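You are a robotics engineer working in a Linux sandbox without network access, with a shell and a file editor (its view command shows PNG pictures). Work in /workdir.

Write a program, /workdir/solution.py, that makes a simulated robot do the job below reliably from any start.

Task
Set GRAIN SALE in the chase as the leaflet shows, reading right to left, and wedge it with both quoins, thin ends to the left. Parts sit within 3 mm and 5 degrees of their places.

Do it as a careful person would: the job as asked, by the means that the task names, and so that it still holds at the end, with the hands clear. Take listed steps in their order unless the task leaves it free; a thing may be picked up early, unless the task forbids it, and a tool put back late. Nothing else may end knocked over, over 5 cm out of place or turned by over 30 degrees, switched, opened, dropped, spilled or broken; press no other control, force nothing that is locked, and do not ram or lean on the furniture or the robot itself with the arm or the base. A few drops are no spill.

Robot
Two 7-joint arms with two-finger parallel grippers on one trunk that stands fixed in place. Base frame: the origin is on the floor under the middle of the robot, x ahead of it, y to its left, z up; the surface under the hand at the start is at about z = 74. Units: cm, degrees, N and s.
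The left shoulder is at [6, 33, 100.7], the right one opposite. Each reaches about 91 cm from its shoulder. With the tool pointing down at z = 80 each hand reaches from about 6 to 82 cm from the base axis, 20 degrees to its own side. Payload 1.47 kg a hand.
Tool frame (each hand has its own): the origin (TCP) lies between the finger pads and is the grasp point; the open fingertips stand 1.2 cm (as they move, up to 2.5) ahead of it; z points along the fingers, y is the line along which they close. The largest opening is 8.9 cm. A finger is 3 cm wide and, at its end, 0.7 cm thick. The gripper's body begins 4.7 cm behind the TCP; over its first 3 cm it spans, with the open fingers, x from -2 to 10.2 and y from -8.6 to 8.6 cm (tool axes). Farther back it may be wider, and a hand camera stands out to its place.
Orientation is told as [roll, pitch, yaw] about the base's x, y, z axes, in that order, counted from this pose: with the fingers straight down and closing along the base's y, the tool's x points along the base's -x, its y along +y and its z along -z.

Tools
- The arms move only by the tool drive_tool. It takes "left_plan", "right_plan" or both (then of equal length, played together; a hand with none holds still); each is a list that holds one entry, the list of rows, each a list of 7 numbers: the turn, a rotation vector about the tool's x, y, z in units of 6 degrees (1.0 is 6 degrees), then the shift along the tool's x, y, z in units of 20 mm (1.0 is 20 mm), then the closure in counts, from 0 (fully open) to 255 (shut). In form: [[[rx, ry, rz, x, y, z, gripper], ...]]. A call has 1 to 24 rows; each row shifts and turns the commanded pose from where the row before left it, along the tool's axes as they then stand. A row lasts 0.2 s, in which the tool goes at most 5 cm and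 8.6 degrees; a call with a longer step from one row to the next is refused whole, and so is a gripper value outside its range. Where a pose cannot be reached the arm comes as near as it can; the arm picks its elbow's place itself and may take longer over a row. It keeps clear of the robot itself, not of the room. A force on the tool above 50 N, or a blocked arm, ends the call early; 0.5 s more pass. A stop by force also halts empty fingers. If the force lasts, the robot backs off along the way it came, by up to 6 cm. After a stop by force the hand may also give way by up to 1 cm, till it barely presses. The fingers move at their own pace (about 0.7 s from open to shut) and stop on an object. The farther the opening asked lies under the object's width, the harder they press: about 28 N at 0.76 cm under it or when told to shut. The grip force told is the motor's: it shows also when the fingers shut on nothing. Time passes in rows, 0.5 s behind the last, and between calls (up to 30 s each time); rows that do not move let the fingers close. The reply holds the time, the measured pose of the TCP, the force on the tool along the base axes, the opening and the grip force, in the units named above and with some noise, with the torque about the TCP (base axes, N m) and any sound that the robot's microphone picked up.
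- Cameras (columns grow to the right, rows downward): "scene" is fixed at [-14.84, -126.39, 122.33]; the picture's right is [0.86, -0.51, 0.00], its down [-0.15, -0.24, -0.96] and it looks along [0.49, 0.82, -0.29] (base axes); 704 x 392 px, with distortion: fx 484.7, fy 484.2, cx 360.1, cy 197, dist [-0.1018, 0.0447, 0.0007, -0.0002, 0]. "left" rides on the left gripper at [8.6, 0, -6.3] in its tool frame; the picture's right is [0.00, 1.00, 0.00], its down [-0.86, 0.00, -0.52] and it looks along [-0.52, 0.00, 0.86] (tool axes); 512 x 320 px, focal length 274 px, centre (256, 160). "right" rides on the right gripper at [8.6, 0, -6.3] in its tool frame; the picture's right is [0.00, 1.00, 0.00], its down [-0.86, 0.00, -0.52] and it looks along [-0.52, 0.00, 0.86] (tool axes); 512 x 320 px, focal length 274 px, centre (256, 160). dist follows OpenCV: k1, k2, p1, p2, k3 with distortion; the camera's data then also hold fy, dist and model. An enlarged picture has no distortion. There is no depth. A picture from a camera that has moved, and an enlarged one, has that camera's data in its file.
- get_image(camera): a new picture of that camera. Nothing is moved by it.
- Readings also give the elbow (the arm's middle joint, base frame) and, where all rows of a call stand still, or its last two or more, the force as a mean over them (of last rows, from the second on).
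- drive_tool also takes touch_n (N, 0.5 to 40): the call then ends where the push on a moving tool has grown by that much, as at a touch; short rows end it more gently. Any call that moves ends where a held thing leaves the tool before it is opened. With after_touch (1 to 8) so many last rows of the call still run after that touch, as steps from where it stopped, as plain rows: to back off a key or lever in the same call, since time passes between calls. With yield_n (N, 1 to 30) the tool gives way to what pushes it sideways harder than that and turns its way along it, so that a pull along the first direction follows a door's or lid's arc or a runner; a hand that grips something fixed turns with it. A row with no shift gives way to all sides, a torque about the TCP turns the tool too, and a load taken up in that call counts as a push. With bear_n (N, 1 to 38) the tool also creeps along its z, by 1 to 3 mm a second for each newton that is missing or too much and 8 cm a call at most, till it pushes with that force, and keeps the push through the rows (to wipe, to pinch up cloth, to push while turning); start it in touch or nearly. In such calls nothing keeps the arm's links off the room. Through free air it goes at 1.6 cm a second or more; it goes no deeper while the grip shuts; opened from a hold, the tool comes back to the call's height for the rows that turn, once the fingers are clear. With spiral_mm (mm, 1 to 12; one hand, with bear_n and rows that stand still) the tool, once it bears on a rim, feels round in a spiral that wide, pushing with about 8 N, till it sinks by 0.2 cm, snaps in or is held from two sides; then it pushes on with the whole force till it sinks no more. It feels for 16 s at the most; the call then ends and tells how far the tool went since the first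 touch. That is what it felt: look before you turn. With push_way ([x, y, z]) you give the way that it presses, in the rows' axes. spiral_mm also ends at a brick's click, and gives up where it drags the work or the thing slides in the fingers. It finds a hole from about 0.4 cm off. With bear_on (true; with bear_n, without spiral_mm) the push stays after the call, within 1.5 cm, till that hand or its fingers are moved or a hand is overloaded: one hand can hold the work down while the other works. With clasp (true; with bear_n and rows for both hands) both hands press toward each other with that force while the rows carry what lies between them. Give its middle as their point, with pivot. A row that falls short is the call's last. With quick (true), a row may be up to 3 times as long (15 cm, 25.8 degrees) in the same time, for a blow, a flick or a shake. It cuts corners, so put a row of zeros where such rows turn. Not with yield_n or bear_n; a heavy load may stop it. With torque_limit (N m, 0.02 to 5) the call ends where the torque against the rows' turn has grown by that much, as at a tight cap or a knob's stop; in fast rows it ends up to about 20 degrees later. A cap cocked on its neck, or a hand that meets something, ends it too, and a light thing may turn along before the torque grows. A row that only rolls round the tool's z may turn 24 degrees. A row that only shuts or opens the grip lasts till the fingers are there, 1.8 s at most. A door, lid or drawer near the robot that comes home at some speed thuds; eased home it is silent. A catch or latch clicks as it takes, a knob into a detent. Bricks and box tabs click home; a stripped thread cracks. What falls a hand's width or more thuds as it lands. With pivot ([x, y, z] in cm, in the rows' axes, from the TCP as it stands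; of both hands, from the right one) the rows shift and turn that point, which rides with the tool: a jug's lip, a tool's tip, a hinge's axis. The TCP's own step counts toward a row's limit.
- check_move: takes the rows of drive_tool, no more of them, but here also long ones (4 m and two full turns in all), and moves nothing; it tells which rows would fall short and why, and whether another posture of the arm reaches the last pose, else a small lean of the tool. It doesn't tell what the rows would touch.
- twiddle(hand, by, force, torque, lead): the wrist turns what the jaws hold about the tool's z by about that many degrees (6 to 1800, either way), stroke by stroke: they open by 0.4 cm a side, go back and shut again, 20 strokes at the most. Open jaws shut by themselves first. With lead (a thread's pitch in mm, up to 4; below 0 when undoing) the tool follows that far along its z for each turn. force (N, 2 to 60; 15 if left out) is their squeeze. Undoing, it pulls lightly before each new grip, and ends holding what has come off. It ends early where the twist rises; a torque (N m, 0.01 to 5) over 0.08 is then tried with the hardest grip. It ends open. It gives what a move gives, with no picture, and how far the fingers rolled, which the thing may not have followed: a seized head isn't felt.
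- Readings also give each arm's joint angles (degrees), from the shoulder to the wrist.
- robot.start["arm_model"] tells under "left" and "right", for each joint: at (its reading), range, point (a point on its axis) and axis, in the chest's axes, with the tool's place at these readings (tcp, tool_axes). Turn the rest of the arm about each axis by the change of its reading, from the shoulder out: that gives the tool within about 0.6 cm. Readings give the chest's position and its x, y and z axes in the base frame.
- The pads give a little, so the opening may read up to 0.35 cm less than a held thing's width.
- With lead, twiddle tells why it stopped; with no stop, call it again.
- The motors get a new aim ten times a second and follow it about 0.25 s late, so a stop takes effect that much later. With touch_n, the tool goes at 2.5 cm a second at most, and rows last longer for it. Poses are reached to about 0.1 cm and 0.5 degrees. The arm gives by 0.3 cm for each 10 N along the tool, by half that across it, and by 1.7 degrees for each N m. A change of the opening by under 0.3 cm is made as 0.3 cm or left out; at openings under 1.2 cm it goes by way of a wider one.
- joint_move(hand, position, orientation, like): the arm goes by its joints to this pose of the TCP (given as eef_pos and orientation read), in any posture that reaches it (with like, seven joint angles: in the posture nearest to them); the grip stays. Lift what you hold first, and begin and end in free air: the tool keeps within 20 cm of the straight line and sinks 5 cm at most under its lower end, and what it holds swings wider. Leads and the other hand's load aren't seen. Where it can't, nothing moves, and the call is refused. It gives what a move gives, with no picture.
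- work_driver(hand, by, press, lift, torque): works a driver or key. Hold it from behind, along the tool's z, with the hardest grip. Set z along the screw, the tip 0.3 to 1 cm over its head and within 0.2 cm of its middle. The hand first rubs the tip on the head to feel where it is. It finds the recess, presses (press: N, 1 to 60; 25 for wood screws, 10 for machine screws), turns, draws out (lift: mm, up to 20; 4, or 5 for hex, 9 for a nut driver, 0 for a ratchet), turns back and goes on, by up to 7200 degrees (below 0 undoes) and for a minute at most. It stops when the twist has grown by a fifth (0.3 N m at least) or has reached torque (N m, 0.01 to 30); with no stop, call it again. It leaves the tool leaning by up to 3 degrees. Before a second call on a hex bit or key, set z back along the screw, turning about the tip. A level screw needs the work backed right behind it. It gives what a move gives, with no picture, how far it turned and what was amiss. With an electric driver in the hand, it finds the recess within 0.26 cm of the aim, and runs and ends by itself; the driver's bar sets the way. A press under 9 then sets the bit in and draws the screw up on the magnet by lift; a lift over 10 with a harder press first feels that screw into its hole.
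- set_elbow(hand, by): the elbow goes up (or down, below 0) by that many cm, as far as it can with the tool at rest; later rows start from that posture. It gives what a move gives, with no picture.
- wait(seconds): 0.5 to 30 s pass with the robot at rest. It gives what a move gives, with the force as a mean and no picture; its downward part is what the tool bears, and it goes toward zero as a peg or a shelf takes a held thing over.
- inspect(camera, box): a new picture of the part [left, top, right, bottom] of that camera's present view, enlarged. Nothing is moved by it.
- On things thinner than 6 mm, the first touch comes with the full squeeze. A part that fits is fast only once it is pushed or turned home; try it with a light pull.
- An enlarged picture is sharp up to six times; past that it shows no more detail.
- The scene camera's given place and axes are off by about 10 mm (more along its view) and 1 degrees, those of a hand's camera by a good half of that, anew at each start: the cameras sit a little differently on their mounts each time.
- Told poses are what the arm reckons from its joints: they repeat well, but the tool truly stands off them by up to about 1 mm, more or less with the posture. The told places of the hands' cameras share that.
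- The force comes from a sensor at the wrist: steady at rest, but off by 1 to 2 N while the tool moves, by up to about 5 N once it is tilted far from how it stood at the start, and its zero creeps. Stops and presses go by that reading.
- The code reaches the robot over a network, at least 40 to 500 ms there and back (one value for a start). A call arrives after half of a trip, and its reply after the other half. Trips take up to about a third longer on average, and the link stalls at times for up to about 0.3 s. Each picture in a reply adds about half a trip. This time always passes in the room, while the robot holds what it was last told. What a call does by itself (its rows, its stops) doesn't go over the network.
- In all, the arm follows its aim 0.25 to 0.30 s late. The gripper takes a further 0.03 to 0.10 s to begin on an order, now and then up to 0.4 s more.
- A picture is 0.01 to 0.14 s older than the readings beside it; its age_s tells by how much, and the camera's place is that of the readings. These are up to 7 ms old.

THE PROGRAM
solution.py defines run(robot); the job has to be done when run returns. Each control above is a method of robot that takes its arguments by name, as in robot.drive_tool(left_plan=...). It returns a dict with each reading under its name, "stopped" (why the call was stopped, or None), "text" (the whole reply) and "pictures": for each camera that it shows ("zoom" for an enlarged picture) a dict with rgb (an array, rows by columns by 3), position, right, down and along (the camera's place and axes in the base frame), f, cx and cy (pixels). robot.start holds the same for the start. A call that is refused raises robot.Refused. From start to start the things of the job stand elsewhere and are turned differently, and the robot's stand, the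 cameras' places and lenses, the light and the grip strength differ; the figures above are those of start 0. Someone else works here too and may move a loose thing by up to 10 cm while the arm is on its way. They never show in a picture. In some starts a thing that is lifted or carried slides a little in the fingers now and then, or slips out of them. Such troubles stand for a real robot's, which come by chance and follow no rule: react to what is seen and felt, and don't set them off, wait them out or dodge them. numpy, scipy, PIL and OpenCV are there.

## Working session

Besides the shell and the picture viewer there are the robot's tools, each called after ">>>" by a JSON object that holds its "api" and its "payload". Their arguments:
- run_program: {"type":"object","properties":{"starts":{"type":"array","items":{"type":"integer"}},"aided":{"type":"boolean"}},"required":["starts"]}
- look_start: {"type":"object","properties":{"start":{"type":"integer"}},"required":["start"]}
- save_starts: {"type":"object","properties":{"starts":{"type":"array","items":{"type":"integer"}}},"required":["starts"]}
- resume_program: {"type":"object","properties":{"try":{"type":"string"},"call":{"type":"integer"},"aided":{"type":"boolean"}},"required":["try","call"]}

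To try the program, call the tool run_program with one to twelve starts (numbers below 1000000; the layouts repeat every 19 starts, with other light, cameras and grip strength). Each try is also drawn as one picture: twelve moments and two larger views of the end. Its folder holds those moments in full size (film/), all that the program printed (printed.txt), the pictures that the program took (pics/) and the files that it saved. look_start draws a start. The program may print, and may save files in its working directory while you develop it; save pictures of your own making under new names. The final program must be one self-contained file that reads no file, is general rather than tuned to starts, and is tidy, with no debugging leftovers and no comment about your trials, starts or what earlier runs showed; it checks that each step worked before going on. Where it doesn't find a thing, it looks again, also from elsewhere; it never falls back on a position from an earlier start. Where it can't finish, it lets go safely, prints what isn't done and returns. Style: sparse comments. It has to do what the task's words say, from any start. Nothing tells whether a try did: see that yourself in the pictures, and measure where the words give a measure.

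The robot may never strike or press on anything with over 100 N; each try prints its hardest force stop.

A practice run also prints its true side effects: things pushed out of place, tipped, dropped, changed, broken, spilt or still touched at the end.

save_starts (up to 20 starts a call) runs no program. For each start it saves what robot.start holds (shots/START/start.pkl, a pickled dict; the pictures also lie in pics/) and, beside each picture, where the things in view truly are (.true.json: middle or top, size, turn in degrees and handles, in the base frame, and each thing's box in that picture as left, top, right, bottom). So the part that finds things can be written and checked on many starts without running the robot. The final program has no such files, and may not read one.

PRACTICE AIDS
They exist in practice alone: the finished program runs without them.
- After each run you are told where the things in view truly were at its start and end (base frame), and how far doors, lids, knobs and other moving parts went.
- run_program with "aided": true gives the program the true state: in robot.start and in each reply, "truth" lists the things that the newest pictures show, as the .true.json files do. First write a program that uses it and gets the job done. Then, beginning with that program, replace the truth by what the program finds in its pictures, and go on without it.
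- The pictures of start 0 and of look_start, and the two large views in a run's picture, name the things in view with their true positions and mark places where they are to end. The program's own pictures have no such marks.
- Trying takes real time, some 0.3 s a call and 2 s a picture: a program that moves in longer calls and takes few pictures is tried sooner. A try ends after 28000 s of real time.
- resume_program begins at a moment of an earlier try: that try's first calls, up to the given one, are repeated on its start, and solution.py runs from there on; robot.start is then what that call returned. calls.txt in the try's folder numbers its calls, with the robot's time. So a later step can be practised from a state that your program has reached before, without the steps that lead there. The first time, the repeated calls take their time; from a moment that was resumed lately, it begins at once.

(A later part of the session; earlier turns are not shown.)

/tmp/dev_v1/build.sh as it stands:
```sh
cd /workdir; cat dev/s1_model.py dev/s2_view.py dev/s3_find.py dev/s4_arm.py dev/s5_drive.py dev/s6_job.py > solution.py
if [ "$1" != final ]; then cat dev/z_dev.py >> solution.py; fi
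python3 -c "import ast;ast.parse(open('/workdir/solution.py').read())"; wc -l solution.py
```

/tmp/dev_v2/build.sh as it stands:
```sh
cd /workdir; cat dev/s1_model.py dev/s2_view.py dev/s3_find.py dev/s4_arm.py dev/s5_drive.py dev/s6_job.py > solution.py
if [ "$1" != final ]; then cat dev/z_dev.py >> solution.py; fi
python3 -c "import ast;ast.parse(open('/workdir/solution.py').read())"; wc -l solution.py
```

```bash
        guesses = [refit(views, guess, self.things()) for guess in lookalikes(found)]
        for guess in guesses:
            guess.score += np.mean([clue.score(guess.pose[None]) for clue in clues])
            guess.score += 0.015 * guess.pose[2, 2]
        guesses.sort(key=lambda guess: -guess.score)
        self.note("guesses", *[f"{g.pose[2, :3].round(1)}{g.score:.2f}" for g in guesses[:6]])
        return guesses

    def note(self, *what):
        pass


E
cat > dev/s7_handle.py <<'E'
PADS = np.array([(x, 0, -z) for x in np.linspace(-1.35, 1.35, 10) for z in np.arange(0.15, 3, 0.3)])
LEANS = list(product((0, 8, -10, 16, -18, 24, 32, 40, 48), (0, 12, -12, 24, -24)))


def grasps(part, leans=LEANS, asides=None):
    """(grasp, width) for the ways to get hold of a part as it lies, the plainest first.

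    leans: the hand's tilts and rolls. asides: shifts from the part's middle toward the camera.
    """
    rest, own = part.rest(), part.at(np.eye(4))
    if asides is None:
        asides = (0.4, 3, -3, 6, -6) if part.shape.long else (0, 0.9, -0.9)
    options = []
    for yaw in (0, 90, 180, 270):
        frame = inv(rest) @ flat(0, 0, 0, yaw)
        points = moved(inv(frame), part.shape.samples[:, :3])
        for aside in asides:
            x = (points[:, 0].min() + points[:, 0].max()) / 2 - aside
            near = points[np.abs(points[:, 0] - x) < 1.5]
            if len(near) < 4 or np.ptp(near[:, 1]) > 6:
                continue
            width, top = np.ptp(near[:, 1]), near[:, 2].max()
            for tilt, roll in leans:
                sines = np.abs(np.sin(np.radians((tilt, roll))))
                low = max(min(0.4, top / 4) + sines @ (1.5, width / 2 + 1), top - 2.5)
                for z in [low] + [z for z in (top - 1.1, top - 0.75, top - 0.5) if z > low + 0.2]:
                    tips = frame @ tool_pose((x, near[:, 1].min() + width / 2, z), 0, tilt, roll)
                    slope = np.degrees(np.arccos(np.clip(-part.pose[2, :3] @ tips[:3, 2], -1, 1)))
                    cost = slope + 1.5 * abs(roll) + 4 * abs(aside) + 10 * (z - low)
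                    options.append((cost, tips, width))
    for _, tips, width in sorted(options, key=lambda option: option[0]):
        if own.holds(moved(tips, PADS)) >= 7:
            yield tips @ rigid((0, 0, -tip_length(width))), width


def breadth(part, tool):
    """How wide a part is between the pads of a hand."""
    x, y, _ = moved(inv(tool) @ part.pose, part.shape.samples[:, :3]).T
    return np.ptp(y[np.abs(x) < 1.5]) if (np.abs(x) < 1.5).any() else 0.0


class Handling(Survey):
    """Takes parts up, sets them down, and stands up those that fell."""

    def approach(self, arm, tool):
        """Where the hand looks from before it grasps at `tool`."""
        return shifted(tool, (*unit(arm.shoulder - tool[:3, 3])[:2], 8))

    def taking(self, arm, part, tool, width):
        """The effort of a grasp at `tool`; infinite where the hand has no room."""
        opening = min(width + 1.2, OPEN)
        hand = moved(tool, np.vstack([finger_points(width, opening), hand_points(opening)]))
        if hand[:, 2].min() < TABLE + 0.1 or any(
                other.holds(hand, 0.15) for other in self.things(part)
                if distance(other.pose, tool) < 10 + other.shape.size.max()):
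            return np.inf
        effort = self.effort(arm, [tool, shifted(tool, (0, 0, CARRY))], opening)
        if effort == np.inf:
            return effort
        return max(effort, self.effort(arm, [self.approach(arm, tool)]))

    def free_places(self, part, pose, apart=0.0):
        """Places with room on the table for a part turned like `pose`, the best first."""
        shape, start = part.shape, part.middle()
        pose = shifted(pose, -moved(pose, shape.middle) * (1, 1, 0))
        pose[2, 3] -= moved(pose, shape.corners)[:, 2].min()
        spots = grid(np.arange(30, 75, 2), np.arange(-54, 55, 2), TABLE)
        spots = spots[norm(spots[:, :2] - start[:2], axis=1) >= apart]
        stretch = np.min([norm(spots[:, :2] - arm.shoulder[:2], axis=1) for arm in self.arms], 0)
        far = (norm(spots - start, axis=1) + 0.7 * norm(spots - self.chase.middle(), axis=1)
               + 0.8 * (stretch - 58).clip(0))
        chart, options = self.bench.room(self.things(part)), []
        for yaw in range(0, 360, 45):
            outline = moved(flat(0, 0, 0, yaw) @ pose, shape.samples[::4, :3])
            room = self.bench.read(chart, (spots[:, None] + outline).reshape(-1, 3))
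            room = room.reshape(len(spots), -1).min(1)
            costs = far - 6 * room.clip(0, 4) + abs(wrap(yaw)) / 45
            options += [(costs[i], yaw, i) for i in np.flatnonzero(room > 1.4)]
        return (flat(*spots[i], yaw) @ pose for _, yaw, i in sorted(options))

    def stage(self, arm, part, hold, width, places, good=lambda pose: True):
        """The first good one of some places where a grasp can set a part down, or None."""
        within = (pose for pose in places if self.taking(arm, part, pose @ hold, width) < 2)
        return next(filter(good, islice(within, 1200)), None)

    def relay(self, part, moves, good=lambda pose: True, apart=0.0):
        """(arm, grasp, width, place) for the first move that can be made, or None.

        A move is a grasp, its width, and how the part is to be turned when it is set down.
        """
        moves, arms = list(moves), sorted(self.arms, key=lambda arm: arm not in self.busy)
        starts = ((arm, *move) for limits in ((0, 3), (3, 20)) for move in moves for arm in arms
                  if limits[0] <= self.taking(arm, part, part.pose @ move[0], move[1]) < limits[1])
        for arm, hold, width, pose in islice(starts, 24):
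            place = self.stage(arm, part, hold, width, self.free_places(part, pose, apart), good)
            if place is not None:
                return arm, hold, width, place
        return None

    def close_round(self, arm, part, hold, width):
        """Brings the fingers down round a part and grips; true where the width is right."""
        tool = part.pose @ hold
        up = unit((0, 0, 1) - tool[2, 1] * tool[:3, 1])
        tips = moved(tool, finger_points(width, width + 1.2))[:, 2].min()
        arm.move(shifted(tool, up * (part.corners()[:, 2].max() + 0.6 - tips)), width + 1.2)
        arm.lower(tool)
        return arm.close_on(width)

    def take(self, arm, part, hold, width):
        held = self.close_round(arm, part, hold, width)
        if held and part in self.loose:
            offset = self.clues(arm.look(), part).offset(part, (part.pose @ hold)[:3, 0])
            self.note("offset", offset)
            held = abs(offset) < 0.55
        if not held:
            raise Failed("it is not where it was seen")
        (self.loose if part in self.loose else self.lost).remove(part)
        arm.part, arm.hold = part, hold
        arm.lift(max(TABLE + CARRY - part.corners()[:, 2].min(), 2), 1.0)

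    def put_down(self, arm, pose, sure):
        """Sets the held part on the table; unless it is sure to stand so, it counts as lost."""
        part, tool = arm.part, pose @ arm.hold
        self.go(arm, shifted(tool, (0, 0, CARRY)))
        arm.feel(shifted(tool, (0, 0, -0.4)), 4, 0.8)
        part.pose = pose
        (self.loose if sure else self.lost).append(part)
        arm.release(1.2)
        arm.lift(7)

    def set_aside(self, arm):
        part = arm.part
        places = chain([part.pose] * bool(part.stands_on(TABLE)), self.free_places(part, part.laid()))
        place = self.stage(arm, part, arm.hold, arm.held_width, places)
        if place is None:
            raise Failed("there is no room to set it down")
        self.put_down(arm, place, False)

    def carry(self, part, arm, hold, width, place):
        self.go(arm, self.approach(arm, part.pose @ hold), OPEN)
        self.take(arm, part, hold, width)
        self.put_down(arm, place, False)

    def gauge(self, part, guesses):
        """Tells by its width in the fingers on which face a nearly square part lies."""
        for (hold, width), arm in product(grasps(part), self.busy + self.arms):
            tool = part.pose @ hold
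            widths = np.array([breadth(guess, tool) for guess in guesses])
            if width < 3 and self.taking(arm, part, tool, width) < 6:
                if np.ptp(widths) > 0.05:
                    self.go(arm, self.approach(arm, tool), OPEN)
                    self.close_round(arm, part, hold, widths.max())
                    misses = np.abs(widths - arm.held_width)
                    part.pose = guesses[np.argmax([g.score for g in guesses] - 4 * misses)].pose
                    self.note("gauge", arm.held_width, widths, part.pose[2, :3])
                    arm.release(1.2)
                    self.rise(arm)
                return

    def tip_up(self, part):
        """Turns a short part by 80 degrees toward upright and lets it topple the rest."""
        moves = []
        for start, end in ((-22, 58), (58, -22)):
            for hold, width in grasps(part, [(start, 0)], np.linspace(-1.6, 1.6, 9)):
                turned = part.pose @ hold @ rigid(turn=(0, end - start, 0)) @ inv(hold)
                tips = moved(turned @ hold, finger_points(width, width))[:, 2].min()
                if (turned[2, 2] > part.pose[2, 2] + 0.5
                        and tips > part.at(turned).corners()[:, 2].min() + 0.3):
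                    moves.append((hold, width, turned))
        move = self.relay(part, moves)
        if move:
            self.carry(part, *move)
        return bool(move)

    def meeting(self, giver, taker, gift, receipt):
        """Poses in which two hands, leaning apart, hold a part together, or None."""
        choices = []
        for x, y, yaw, roll in product((38, 46), range(-20, 21, 10), (0, 180), (45, -45)):
            first = tool_pose((x, y, TABLE + 10), yaw, 0, roll)
            second = first @ inv(gift) @ receipt
            if giver.side * first[1, 2] < 0 and second[2, 2] < -0.6:
                cost = (self.effort(giver, [first], 4) + abs(y) / 20
                        + self.effort(taker, [second, second @ rigid((0, 0, -10))], 4)
                        + max(16 - distance(first, self.chase.pose), 0) / 4)
                choices.append((cost, first, second))
        best = min(choices, key=lambda choice: choice[0], default=[np.inf])
        return best[1:] if best[0] < np.inf else None

    def hand_over(self, part):
        """Gives a long part a quarter turn toward upright by passing it from hand to hand."""
        rests = [rest for rest in part.shape.rests if abs(rest[2, :3] @ part.pose[2, :3]) < 0.2
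                 and part.at(rest).corners()[:, 2].max() < 6]
        goal = part.at(shifted(max(rests, key=lambda rest: rest[2, 2]), (0, 0, TABLE)))
        for (gift, width), (receipt, span), (giver, taker) in product(
                grasps(part, [(0, 0), (16, 0)], [3.0]), list(grasps(goal, [(0, 0)], [3.0]))[:2],
                (self.arms, self.arms[::-1])):
            if gift[:3, 0] @ receipt[:3, 0] > 0 or self.taking(giver, part, part.pose @ gift, width) > 6:
                continue
            poses = self.meeting(giver, taker, gift, receipt)
            place = poses and self.stage(taker, part, receipt, span, self.free_places(part, goal.pose))
            if place is not None:
                break
        else:
            return False
        self.go(giver, self.approach(giver, part.pose @ gift), OPEN)
        self.take(giver, part, gift, width)
        self.go(giver, poses[0])
        self.busy = [giver, taker]
        taker.move(taker.aim, span + 2.4)
        taker.travel(poses[1] @ rigid((0, 0, -10)), self.bench)
        met = not taker.feel(poses[1], 5, 0.16) and taker.close_on(span)
        if met:
            taker.part, taker.hold, part.pose = part, receipt, place
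        idle = giver if met else taker
        idle.release(2.0)
        idle.move(idle.aim @ rigid((0, 0, -10)))
        if not met:
            raise Failed("the other hand did not get hold of it")
        self.put_down(taker, place, False)
        return True

    def stand_up(self, part, guesses):
        """Takes a found part a step toward standing upright on the table."""
        if part.lies_on(TABLE) and part.name not in FACES:
            self.gauge(part, guesses)
        if part.stands_on(TABLE):
            self.lost.remove(part)
            self.loose.append(part)
        elif not (part.lies_on(TABLE) and (self.hand_over if part.shape.long else self.tip_up)(part)):
            move = self.relay(part, [(*grip, part.laid()) for grip in grasps(part)], apart=5)
            if move is None:
                raise Failed("it lies where the fingers cannot get at it")
            self.carry(part, *move)


E
cat > dev/s8_job.py <<'E'
LEFT, UP = np.array([-1.0, 0, 0]), np.array([0, 1.0, 0])


class Step:
    """A part's place in the chase, and how it is held and brought there.

    entry: where the part is let down, counted from its place.
    tips: the middle between the fingertips, in the part's frame. yaw: the hand's, on the part.
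    ahead: a shift of the grasp toward the camera, which keeps a long part's end in view.
    """

    def __init__(self, name, place, method, entry, tips, width, yaw=0.0, ahead=0.0):
        self.name, self.method, self.width, self.tips = name, method, width, tips[2]
        self.shape, self.place = SHAPES[name], flat(*place, FLOOR)
        self.entry = shifted(self.place, (*entry, 0))
        self.grasps = [grasp(tips, width, yaw + flip) @ rigid((ahead, 0, 0)) for flip in (0, 180)]
        self.part, self.seen, self.pushes, self.entries = None, False, 0, 0


def row(names, y):
    """Left to right; the fingers keep off the left neighbour, and the last part's off the wall."""
    x, steps = 1.7 - INNER_X, []
    for name in names:
        width, last = SHAPES[name].size[0], len(steps) == len(names) - 1
        tips = (max(1.8 - width / 2, 0), 0, 0.85 if last and name == "quad" else 0.7)
        steps.append(Step(name, (x + width / 2 + 0.02, y), "drop" if last else "slide",
                          (0.8, -1.9), tips, 5.0))
        x += width + 0.02
    return steps


def leaflet_steps():
    """The parts in the leaflet's order."""
    return [
        Step("long stick", (0, 7.35), "slant", (0, -1.7), (0, 0, 0.6), 1.7, ahead=0.9),
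        Step("short stick", (-7.9, 1.15), "slide", (1.7, -0.8), (0, 0, 0.6), 1.7, 90),
        *row("NIARG", 4.0),
        Step("rule", (0.85, 1.1), "slant", (0, -1.9), (0, 0, 0.7), 0.8, ahead=0.2),
        *row(["quad", *"ELAS", "quad"], -1.8),
        Step("foot stick", (0, -5.5), "slant", (0, -1.0), (0, 0.35, 0.9), 1.82, 2.3, ahead=0.9),
        Step("red quoin", (-4.2, -7.255), "wedge", (2.4, -0.5), (0, -1.15, 0.95), 4.0, 90),
        Step("green quoin", (3.6, -6.945), "wedge", (2.4, -0.6), (0, -0.9, 0.95), 4.0, 90),
    ]


class Job(Handling):
    def __init__(self, robot):
        self.steps = leaflet_steps()
        super().__init__(robot, [step.name for step in self.steps])
        self.ready = self.upset = self.disturbed = False

    # Fetching

    def settings(self, step):
        """The arms and grasps that can bring a part to its place, each with its effort."""
        poses = [step.entry, shifted(step.entry, (0, 0, CARRY - FLOOR))]
        choices = [(self.effort(arm, [self.chase.pose @ pose @ hold for pose in poses],
                                step.width + 0.6), arm, hold)
                   for arm in self.arms for hold in step.grasps]
        choices = [choice for choice in choices if np.isfinite(choice[0])]
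        if not choices:
            raise Failed("its place is out of reach")
        return choices

    def direct(self, step, part, settings, pose):
        """The best (cost, arm, pose, grasp) to bring a part at `pose` straight to its place."""
        choices = []
        for (cost, arm, hold), yaw in product(settings, (0, 180)[:1 + (part.name in SYMMETRIC)]):
            turned = pose @ flat(0, 0, 0, yaw)
            turn = arm.twist(turned @ hold) - arm.twist(self.chase.pose @ step.entry @ hold)
            cost += self.taking(arm, part, turned @ hold, step.width) + abs(turn) / 100
            choices.append((cost + 1.5 * (arm not in self.busy), arm, turned, hold))
        return min(choices, key=lambda choice: choice[0])

    def plan(self, step):
        """(part, arm, grasp, width, place): place is where to set the part down first, or None."""
        settings = self.settings(step)
        least = min(cost for cost, _, _ in settings)
        (cost, arm, pose, hold), part = min(
            [(self.direct(step, part, settings, part.pose), part)
             for part in self.loose if part.name == step.name], key=lambda entry: entry[0][0])
        if cost > least + 9:
            move = self.relay(part, [(*grip, part.pose) for grip in grasps(part)],
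                              lambda place: self.direct(step, part, settings, place)[0] < least + 6)
            if move:
                return (part, *move)
        if cost == np.inf:
            raise Failed("it is out of reach")
        part.pose = pose
        return part, arm, hold, step.width, None

    def bring(self, step):
        if not any(part.name == step.name for part in self.loose):
            self.lost.append(Part(step.name, self.chase.pose))
            return
        part, arm, hold, width, place = self.plan(step)
        before = part.pose
        self.go(arm, self.approach(arm, part.pose @ hold), OPEN)
        if not self.spot(arm, part):
            self.miss(part)
        elif distance(part.pose, before) < 1.0 and angle(part.pose, before) < 8:
            self.take(arm, part, hold, width)
            if place is None:
                self.set_in(arm, step)
            else:
                self.put_down(arm, place, True)

    # Setting

    def along(self, arm, shift):
        """The hand's aim, shifted along the chase's axes."""
        return shifted(arm.aim, self.chase.pose[:3, :3] @ shift)

    def holding_at(self, arm, pose, up=0.0):
        """The tool's pose for the held part to be at a pose in the chase, or so far above it."""
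        return self.chase.pose @ shifted(pose, (0, 0, up)) @ arm.hold

    def set_in(self, arm, step):
        self.go(arm, self.holding_at(arm, step.entry, CARRY - FLOOR))
        if not self.follow_chase(arm.look(), [arm.held()]):
            raise Failed("the chase has moved")
        x, y = (step.entry - step.place)[:2, 3]
        if step.method == "slant":
            self.slant_in(arm, step)
        elif step.method == "wedge":
            self.drop_in(arm, step, UP, x * TAPER - y, step.tips - 0.1)
        elif step.method == "drop":
            self.drop_in(arm, step, LEFT, x, step.tips - 0.1 if step.name == "quad" else WALL - FLOOR)
        else:
            arm.move(self.holding_at(arm, step.entry, CARRY - FLOOR - 0.4))
            arm.lower(self.holding_at(arm, step.entry, 0.12), 0.7)
            self.touch(arm, *((UP, -y) if step.name == "short stick" else (LEFT, x)))
        left = (x, 0, 0) if step.name == "short stick" or step.method == "wedge" else (0, y, 0)
        self.admit(step, arm.part, self.chase.pose @ shifted(step.place, left), False)
        step.pushes, step.entries = 0, step.entries + 1
        arm.release(0.55)
        self.rise(arm)

    def admit(self, step, part, pose, seen):
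        part.pose, step.part, step.seen = pose, part, seen
        self.placed.append(part)

    def touch(self, arm, way, gap):
        """Slides the held part on until it meets what stands `gap` cm ahead."""
        start = arm.aim
        touched = arm.feel(self.along(arm, way * (gap + 0.8)), 3, 1.3)
        self.note("touch", touched, round(distance(arm.aim, start) - gap, 2))
        if not touched:
            raise Failed("it did not meet its neighbour")

    def feel_wall(self, arm, tool):
        """Goes down on to the wall's top, which should be met at `tool`, and just clear again."""
        if not arm.feel(shifted(tool, (0, 0, -0.35)), 3, 0.8) or arm.aim[2, 3] > tool[2, 3] + 0.8:
            raise Failed("the chase's wall was not felt")
        self.note("wall", round(arm.aim[2, 3] - tool[2, 3], 2))
        arm.lift(0.09)

    def drop_in(self, arm, step, way, gap, depth):
        """Slides a part over the wall's top against its neighbour, then lets it down."""
        arm.move(self.holding_at(arm, step.entry, WALL - FLOOR + 1.2))
        self.feel_wall(arm, self.holding_at(arm, step.entry, WALL - FLOOR))
        self.touch(arm, way, gap)
        arm.move(self.along(arm, -0.07 * way))
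        arm.lower(shifted(arm.aim, (0, 0, -depth)), 0.3, 4)

    def slant_in(self, arm, step):
        """Puts a long part's left end against the wall, then lets the right end down."""
        half, gap, low = step.shape.size[0] / 2, 0.75, WALL - 0.5 - FLOOR
        slanted = step.entry @ rigid((gap - half, 0, low), (0, -4.4, 0)) @ flat(half, 0, 0)
        arm.move(self.holding_at(arm, slanted, 1.6))
        arm.lower(self.holding_at(arm, slanted))
        self.touch(arm, LEFT, gap)
        x = moved(inv(self.chase.pose) @ arm.held().pose, (-half, 0, 0))[0] + half - 0.03
        level = flat(x, step.entry[1, 3], FLOOR)
        arm.move(self.holding_at(arm, level, low), step=0.1, turn=0.6)
        self.note("level", np.array(arm.read("wrist_force")), np.array(arm.read("ft_torque")))
        if step.name != "foot stick":
            arm.lower(self.holding_at(arm, level, 0.1), 0.5)

    # Pushing home

    def push(self, tips, way, length, edgewise=False):
        """Pushes with the shut fingers from `tips` along `way`, both in the chase's frame.

        Fingers over the wall's top skim along it. False where they have no room.
        """
        yaw = np.degrees(np.arctan2(way[1], way[0])) + (0 if edgewise else 90)
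        choices = []
        for arm, flip in product(self.arms, (0, 180)):
            tool = self.chase.pose @ grasp(tips, 0, yaw + flip)
            end = shifted(tool, self.chase.pose[:3, :3] @ way * length)
            choices.append((arm, [shifted(tool, (0, 0, CARRY - tips[2])), tool, end], 0))
        fingers = moved(tool, finger_points(0, 0))
        choice = self.handy(choices, 0)
        if not choice or any(part.holds(fingers, -0.1) for part in self.placed):
            return False
        arm, (above, tool, end) = choice
        self.go(arm, above, 0)
        if tips[2] == WALL:
            self.feel_wall(arm, tool)
        else:
            arm.lower(tool)
        end[2, 3] = arm.aim[2, 3]
        touched = arm.feel(end, 4, 0.9)
        self.note("push", touched, round(distance(arm.aim, end), 2))
        arm.move(self.along(arm, -0.3 * way))
        self.rise(arm)
        return True

    def push_up(self, step, x, y):
        width, length = step.shape.size
        gap, end = step.place[1, 3] - y + 0.5, y - length / 2
        if step.name == "short stick":
            return self.push((x + 0.95, end - 1.5, FLOOR + 0.95), UP, gap + 0.86)
        if step.name == "long stick":
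            return self.push((x, end - 1.7, FLOOR + 0.95), UP, gap + 1.06)
        if step.name == "rule":
            return self.push((x, end - 2.0, FLOOR + 0.3), UP, gap + 0.5, edgewise=True)
        if step.name == "foot stick":
            return self.push((1.0, -INNER_Y - 0.2, WALL), UP, 2.25)
        if step.name == "quad":
            return self.push((x - width / 2 + 1.8, -INNER_Y - 0.2, WALL), UP, 3.96)
        return self.push((x + max(1.75 - width / 2, 0), end - 1.3, FLOOR + 1.65), UP, gap + 0.66)

    def push_left(self, step, x, y):
        gap, end = x - step.place[0, 3] + 0.5, x + step.shape.size[0] / 2
        if step.name in ("I", "quad"):
            return self.push((end + 2.0, y - 0.3, FLOOR + 0.3), LEFT, gap + 0.5, edgewise=True)
        if step.name == "short stick":
            return self.push((end + 1.7, y, FLOOR + 0.95), LEFT, gap + 1.06)
        return self.push((end + 1.3, y - 0.3, FLOOR + 1.65), LEFT, gap + 0.66)

    def drive_quoin(self, step, x, y):
        way = x - step.place[0, 3] + 0.1
        return self.push((x + np.sign(way) * 3.3, y - 1.25, WALL), LEFT * np.sign(way), abs(way) + 0.66)

    def offset(self, step, pose=None):
        """How far a step's part is from its place: x, y and turn, in the chase's frame."""
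        pose = inv(step.place) @ inv(self.chase.pose) @ (step.part.pose if pose is None else pose)
        return np.array([pose[0, 3], pose[1, 3], yaw_of(pose)])

    def home(self, step):
        limits = (0.22, 0.3, 3.5) if step.method == "wedge" else (0.3, 0.32, 3.5)
        return step.part is not None and step.seen and (np.abs(self.offset(step)) < limits).all()

    def seat(self, step):
        """Pushes a part toward its place, and looks."""
        x, y, _ = self.offset(step)
        if step.method == "wedge":
            push = self.drive_quoin
        elif step.method == "slide" and x > 0.25 and y > -0.5:
            push = self.push_left
        else:
            push = self.push_up
        step.pushes += 1
        if push(step, *(step.place[:2, 3] + (x, y))) or not step.seen:
            self.inspect(step)
        last = all(later.part is None for later in self.steps[self.steps.index(step) + 1:])
        if step.part and step.pushes == 4 and last and step.entries < 3 \
                and (np.abs(self.offset(step)) > (0.5, 0.6, 5)).any():
            self.lose(step)

    # Checking

    def view_chase(self, look, others=()):
        """A view by `look` in which the chase is where it is taken to be."""
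        for again in (False, True):
            if again:
                self.move_chase(self.seek_chase().pose)
            view = look()
            if view and self.follow_chase(view, others):
                return view
        raise Failed("the chase did not show clearly")

    def measure(self, view, step, seeds):
        """Fits a placed part from some offsets; false where the view does not show it."""
        others, found = self.things(step.part), []
        for x, y, yaw in seeds:
            part = step.part.at(self.chase.pose @ step.place @ flat(x, y, 0, yaw))
            part.pose, share, count = fit(view, part, ways(0.5, 0.5, about_z=3), others)
            looks = face_match(view, part) if part.name in FACES else top_match(view, part, others)
            part.score = (share + looks) / 2 * min(1, count / 25) * (looks > 0.5)
            found.append(part)
        best = max(found, key=lambda part: part.score)
        self.note("seen", step.name, best.score, self.offset(step, best.pose))
        if best.score > 0.6:
            step.part.pose, step.seen = best.pose, True
        return best.score > 0.6

    def inspect(self, step):
        """Looks closely for a part between where it was and its place."""
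        x, y = step.place[:2, 3]
        before = self.offset(step)
        step.part.pose = self.chase.pose @ step.place
        view = self.view_chase(lambda: self.look_from([
            (arm, [self.chase.pose @ tool_pose((x * share, y * share, 12), yaw)], cost + 1 - share)
            for arm in self.arms for yaw, cost in ((90, 0), (270, 3), (0, 4), (180, 4))
            for share in (1, 0.6)]))
        seeds = np.linspace(np.zeros(3), before, int(norm(before[:2]) / 0.7) + 2)
        if not self.measure(view, step, seeds):
            self.lose(step)

    def lose(self, step):
        self.placed.remove(step.part)
        self.lost.append(step.part)
        step.part = None

    def review(self):
        """Measures all that is in the chase."""
        view = self.view_chase(lambda: self.gaze(self.chase.middle(), 24))
        steps = [step for step in self.steps if step.part]
        for step in [step for step in steps
                     if not (self.measure(view, step, [self.offset(step)]) and self.home(step))]:
            step.pushes = min(step.pushes, 2)
            self.inspect(step)
        self.disturbed = False

    # Mishaps

    def recover(self):
        """Frees the hands after a mishap."""
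        for arm in self.busy:
            arm.halt()
            if self.chase and norm(arm.aim[:2, 3] - self.chase.middle()[:2]) < 24:
                self.disturbed = True
            if arm.slipped():
                self.lost.append(arm.held())
                arm.part = None
            if arm.part is None and arm.grip > 0:
                arm.release(1.0)
            self.rise(arm)
        for arm in [arm for arm in self.busy if arm.part]:
            self.set_aside(arm)
        self.upset = False

    def retrieve(self, part):
        """Finds a lost part; unless it stands before its place, it is brought to the table."""
        guesses = self.hunt(part)
        step = next(step for step in self.steps if step.name == part.name and step.part is None)
        earlier = self.steps[:self.steps.index(step)]
        if all(other.part for other in earlier) and step.pushes < 4:
            span = np.sort([np.zeros(2), (step.entry - step.place)[:2, 3]], axis=0)
            for guess in guesses:
                offset = self.offset(step, guess.pose)
                if guess.score > part.score - 0.1 and guess.stands_on(TABLE + FLOOR) \
                        and (np.abs(offset[:2] - offset[:2].clip(*span)) < 0.5).all() \
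                        and abs(offset[2]) < 10:
                    self.lost.remove(part)
                    self.admit(step, part, guess.pose, True)
                    return
        self.disturbed |= self.bench.read(self.bench.room([self.chase]), part.corners()).min() < 1
        self.stand_up(part, guesses)

    # The whole job

    def due(self):
        return [step for step in self.steps
                if step.part is None or (not self.home(step) and step.pushes < 4)]

    def advance(self):
        """Does the next thing that there is to do; false when there is none."""
        if self.upset:
            self.recover()
        elif not self.ready:
            self.prepare()
            self.ready = True
        elif self.lost:
            self.retrieve(self.lost[0])
        elif self.disturbed:
            self.review()
        elif self.due():
            step = self.due()[0]
            (self.seat if step.part else self.bring)(step)
        else:
            return False
        return True

    def work(self):
        """Goes on until the job is done, or until it has long made no headway."""
        fewest, patience = np.inf, 0
        while True:
            if len(self.due()) < fewest:
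                fewest, patience = len(self.due()), 60
            try:
                patience -= 1
                if not self.advance():
                    return
                trouble = "no headway was made"
            except Failed as failure:
                self.note("RETRY", failure)
                self.upset, trouble = True, str(failure)
                patience -= 5
            if patience < 0:
                raise Failed(trouble)

    def stand_down(self):
        for attempt in range(3):
            try:
                if self.upset or attempt:
                    self.recover()
                for arm in list(self.busy):
                    self.park(arm)
                return
            except Failed as failure:
                print("The hands are not yet clear:", failure)


def run(robot):
    job = Job(robot)
    try:
        job.work()
        job.disturbed = True
        job.work()
    except Failed as failure:
        print("Stopped:", failure)
    finally:
        job.stand_down()
    undone = [step.name for step in job.steps if not job.home(step)]
    print("Not in place: " + ", ".join(undone) if undone else "The forme is set and wedged.")
E
rm dev/s6_job.py
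cat > dev/build.sh <<'E'
cd /workdir; cat dev/s[1-8]_*.py > solution.py
if [ "$1" = final ]; then python3 dev/strip.py; else cat dev/z_dev.py >> solution.py; [ -n "$1" ] && cat dev/$1.py >> solution.py; fi
python3 -c "import ast;ast.parse(open('/workdir/solution.py').read())"; wc -l solution.py
E
python3 - <<'E'
s=open('/workdir/dev/s3_find.py').read()
a=s.index('def likeness')
s=s[:a]+'''def refit(views, part, others):
    """A flat-lying part fitted to the first view's edges, and scored by those of all."""
    spans = ways(0.4, 0.4, about_z=5) @ np.kron(np.eye(2), part.pose[:3, :3])
    poses, shares, counts = zip(*[fit(view, part, spans, others) for view in views])
    return Part(part.name, poses[0] if shares[0] > 0.6 else part.pose,
                np.average(shares, weights=np.add(counts, 1e-3)))


'''
open('/workdir/dev/s3_find.py','w').write(s)
s=open('/workdir/dev/s6_survey.py').read()
s=s.replace("part.pose = guesses[0].pose\n","part.pose, part.score = guesses[0].pose, guesses[0].score\n")
open('/workdir/dev/s6_survey.py','w').write(s)
E
cat > dev/z_dev.py <<'E'


# ---- development hooks ----
import pickle, traceback, time as _time
np.set_printoptions(precision=2, suppress=True, linewidth=170)
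LOG, NOTES = [], []
def _fmt(v):
    if isinstance(v, np.ndarray) and v.shape == (4, 4): return f"{v[:3, 3]}{np.round(turn_of(v), 1)}"
    if isinstance(v, (float, np.floating)): return f"{v:.2f}"
    return str(v)
def _note(self, *what):
    t = max(a.reading["time"] for a in self.arms)
    NOTES.append(f"{t:6.1f} p{len(LOG)} " + " ".join(map(_fmt, what)))
Survey.note = _note
_call = Arm.call
def _call2(self, control, **k):
    r = _call(self, control, **k)
    if control in ("get_image", "inspect"):
        p = dict(list(r["pictures"].values())[0]); m = self.measured(); ch = JOB.chase and JOB.chase.pose
        tags = [f.name for f in traceback.extract_stack(limit=8) if f.name not in ("_call2", "look", "g", "look_from", "<lambda>", "<listcomp>", "gaze", "view_chase")]
        p.update(tag=tags[-1], hand=self.name, tcp=m[:3, 3], R=m[:3, :3], w=self.read("gripper_width"), mount=self.mount, chase=ch, t=self.reading["time"], table=self.view.table,
                 loose=[(q.name, q.pose) for q in JOB.loose], placed=[(q.name, inv(ch) @ q.pose) for q in JOB.placed], lost=[(q.name, q.pose) for q in JOB.lost],
                 carried=self.part and (self.part.name, self.hold), truth=r.get("truth"))
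        LOG.append(p)
    return r
Arm.call = _call2
_init = Job.__init__
def _init2(self, robot):
    global JOB; JOB = self; _init(self, robot)
Job.__init__ = _init2
def _wrap(cls, name, show):
    f = getattr(cls, name)
    def g(self, *a, **k):
        t = _time.process_time(); r = f(self, *a, **k); t = _time.process_time() - t
        s = show(self, a, r)
        if s: JOB.note(name, *s, *([f"cpu={t:.0f}"] if t > 3 else []))
        return r
    setattr(cls, name, g)
_wrap(Survey, "take_stock", lambda s, a, r: [len(s.loose), "wanted", [n for n in s.names if s.wanted(n)], "low", [f"{p.name}:{p.score:.2f}" for p in s.loose if p.score < .82]])
_wrap(Survey, "tune", lambda s, a, r: [a[0].name, s.chase.pose])
_wrap(Job, "plan", lambda s, a, r: [a[0].name, r[0].pose[:2, 3], r[1].name, attitude(r[0].pose @ r[2]).round(), None if r[4] is None else r[4][:2, 3]])
_wrap(Handling, "relay", lambda s, a, r: [a[0].name, r and (r[0].name, attitude(a[0].pose @ r[1]).round(), round(r[2], 2), r[3][:2, 3], attitude(r[3] @ r[1]).round())])
_wrap(Handling, "hand_over", lambda s, a, r: [r])
_wrap(Survey, "spot", lambda s, a, r: [] if r else ["MISSING"])
_wrap(Job, "lose", lambda s, a, r: ["LOST", a[0].name])
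_wrap(Job, "push", lambda s, a, r: [] if r else ["NO ROOM"])
_wrap(Arm, "close_on", lambda s, a, r: [a[0], s.held_width])
_creep = Arm.creep
def _creep2(self, goal, force, slow):
    f0 = np.array(self.read("wrist_force")); way = unit((goal - self.aim)[:3, 3])
    r = _creep(self, goal, force, slow)
    if r and distance(self.aim, goal) >= slow: JOB.note("early", force, distance(self.aim, goal), way, np.array(self.read("wrist_force")) - f0)
    return r
Arm.creep = _creep2
_finit = Failed.__init__
def _finit2(self, *a):
    _finit(self, *a); JOB.note("failed", "<".join(f.name for f in traceback.extract_stack(limit=9)[-2::-1] if f.name != "g"))
Failed.__init__ = _finit2
_main = run
def run(robot):
    try: _main(robot)
    except Exception:
        NOTES.append(traceback.format_exc()[-900:]); print("EXCEPTION")
    for s in JOB.steps:
        if s.part: NOTES.append(f"final {s.name} {JOB.offset(s)}")
    open("notes.txt", "w").write("\n".join(NOTES) + "\n")
    pickle.dump((LOG, JOB.bench and dict(vars(JOB.bench))), open("log.pkl", "wb"))
    print(len(JOB.placed), "placed", sum("RETRY" in n for n in NOTES), "retries")
E
sh dev/build.sh
cat > dev/t11.py <<'E'
# offline planner check on a logged run
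import sys,pickle,time
exec(open('/workdir/solution.py').read())
class R: pass
for run_ in sys.argv[1:]:
    L,b=pickle.load(open(f'runs/{run_}/log.pkl','rb')); r=R(); r.start=pickle.load(open(f"shots/{int(run_.split('start')[1])%19}/start.pkl",'rb'))
    job=Job(r)
    def mk(p,mount):
        tool=np.eye(4); tool[:3,:3]=p['R']; tool[:3,3]=p['tcp']; return View(p,mount,tool,p['w'],job.arms[0].view.table)
    mounts={p['hand']:p['mount'] for p in L}
    V=[mk(p,mounts[p['hand']]) for p in L[:6]]
    job.bench=Bench(V); c=find_chase(V); job.chase=Part('chase',L[19]['chase']); print(run_,distance(c.pose,job.chase.pose),c.score)
    job.take_stock(V); print(NOTES[-1])
    for st in job.steps:
        if not any(p.name==st.name for p in job.loose): continue
        t=time.time()
        try: part,arm,hold,w,place=job.plan(st)
        except Failed as e: print(st.name,e,time.time()-t); continue
        if place is not None: print(NOTES[-2][10:],round(time.time()-t,1))
        job.loose.remove(part); job.busy=[arm]
E
python3 dev/t11.py 010_start0 010_start8 010_start17 010_start2
```

```text
2079 solution.py
010_start0 0.08390776655597298 0.8552865914764048
   0.0 p0 take_stock 17 wanted [] low ['rule:0.80'] cpu=4
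010_start8 0.1455845171487194 0.7931868694367195
   0.0 p0 take_stock 16 wanted ['long stick'] low ['rule:0.82'] cpu=4
relay R ('left', array([245., -10.,   0.]), np.float64(5.0), array([72., 18.]), array([245., -10.,   0.])) 0.2
relay L ('left', array([60., 24.,  0.]), np.float64(5.0), array([62., 18.]), array([60., 24.,  0.])) 0.7
010_start17 0.21925040956471256 0.7954047479713044
   0.0 p0 take_stock 16 wanted ['S'] low [] cpu=4
relay long stick ('right', array([ 59., -18.,  -0.]), np.float64(1.7), array([ 74., -30.]), array([ 59., -18.,  -0.])) 0.2
relay short stick ('left', array([-38., -18.,   0.]), np.float64(1.7), array([62., 18.]), array([-38., -18.,   0.])) 0.1
relay G ('left', array([262.,   0.,   0.]), np.float64(3.4), array([60., 18.]), array([262.,   0.,   0.])) 0.1
010_start2 0.06301254354859726 0.8381267902543799
   0.0 p0 take_stock 17 wanted [] low [] cpu=3
relay red quoin ('right', array([ 89., -18.,   0.]), np.float64(4.0), array([ 62.  , -16.08]), array([ 89., -18.,   0.])) 0.7
relay green quoin ('right', array([95.,  0.,  0.]), np.float64(2.46), array([ 49.95, -34.06]), array([140.,   0.,   0.])) 0.2
```

```bash
cd /workdir; ls; ls dev runs; cat dev/build.sh; wc -l dev/s*.py dev/z_dev.py solution.py
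```

```text
dev
lay.py
mont.py
pics
reach.py
rect.py
runs
shots
solution.py
start0
dev:
arm0.py
build.sh
e1.py
e2.py
e3.py
e4.py
far.py
glyph.py
mounts.pkl
pick.py
s1_model.py
s2_view.py
s3_find.py
s4_arm.py
s5_drive.py
s6_survey.py
s7_handle.py
s8_job.py
sheet.py
t1.py
t10.py
t11.py
t2.py
t3.py
t4.py
t5.py
t6.py
t7.py
t8.py
t9.py
tv.py
xlib.py
z_dev.py

runs:
002_start1
003_start0
004_start0
005_start0
006_start0
006_start5
007_start0
007_start1
007_start15
007_start17
008_start15
009_start14
009_start17
009_start5
010_start0
010_start14
010_start17
010_start2
010_start5
010_start8
cd /workdir; cat dev/s[1-8]_*.py > solution.py
if [ "$1" = final ]; then python3 dev/strip.py; else cat dev/z_dev.py >> solution.py; [ -n "$1" ] && cat dev/$1.py >> solution.py; fi
python3 -c "import ast;ast.parse(open('/workdir/solution.py').read())"; wc -l solution.py
   281 dev/s1_model.py
   228 dev/s2_view.py
   335 dev/s3_find.py
    94 dev/s4_arm.py
   176 dev/s5_drive.py
   243 dev/s6_survey.py
   235 dev/s7_handle.py
   419 dev/s8_job.py
     9 dev/sheet.py
    68 dev/z_dev.py
  2079 solution.py
  4167 total
```

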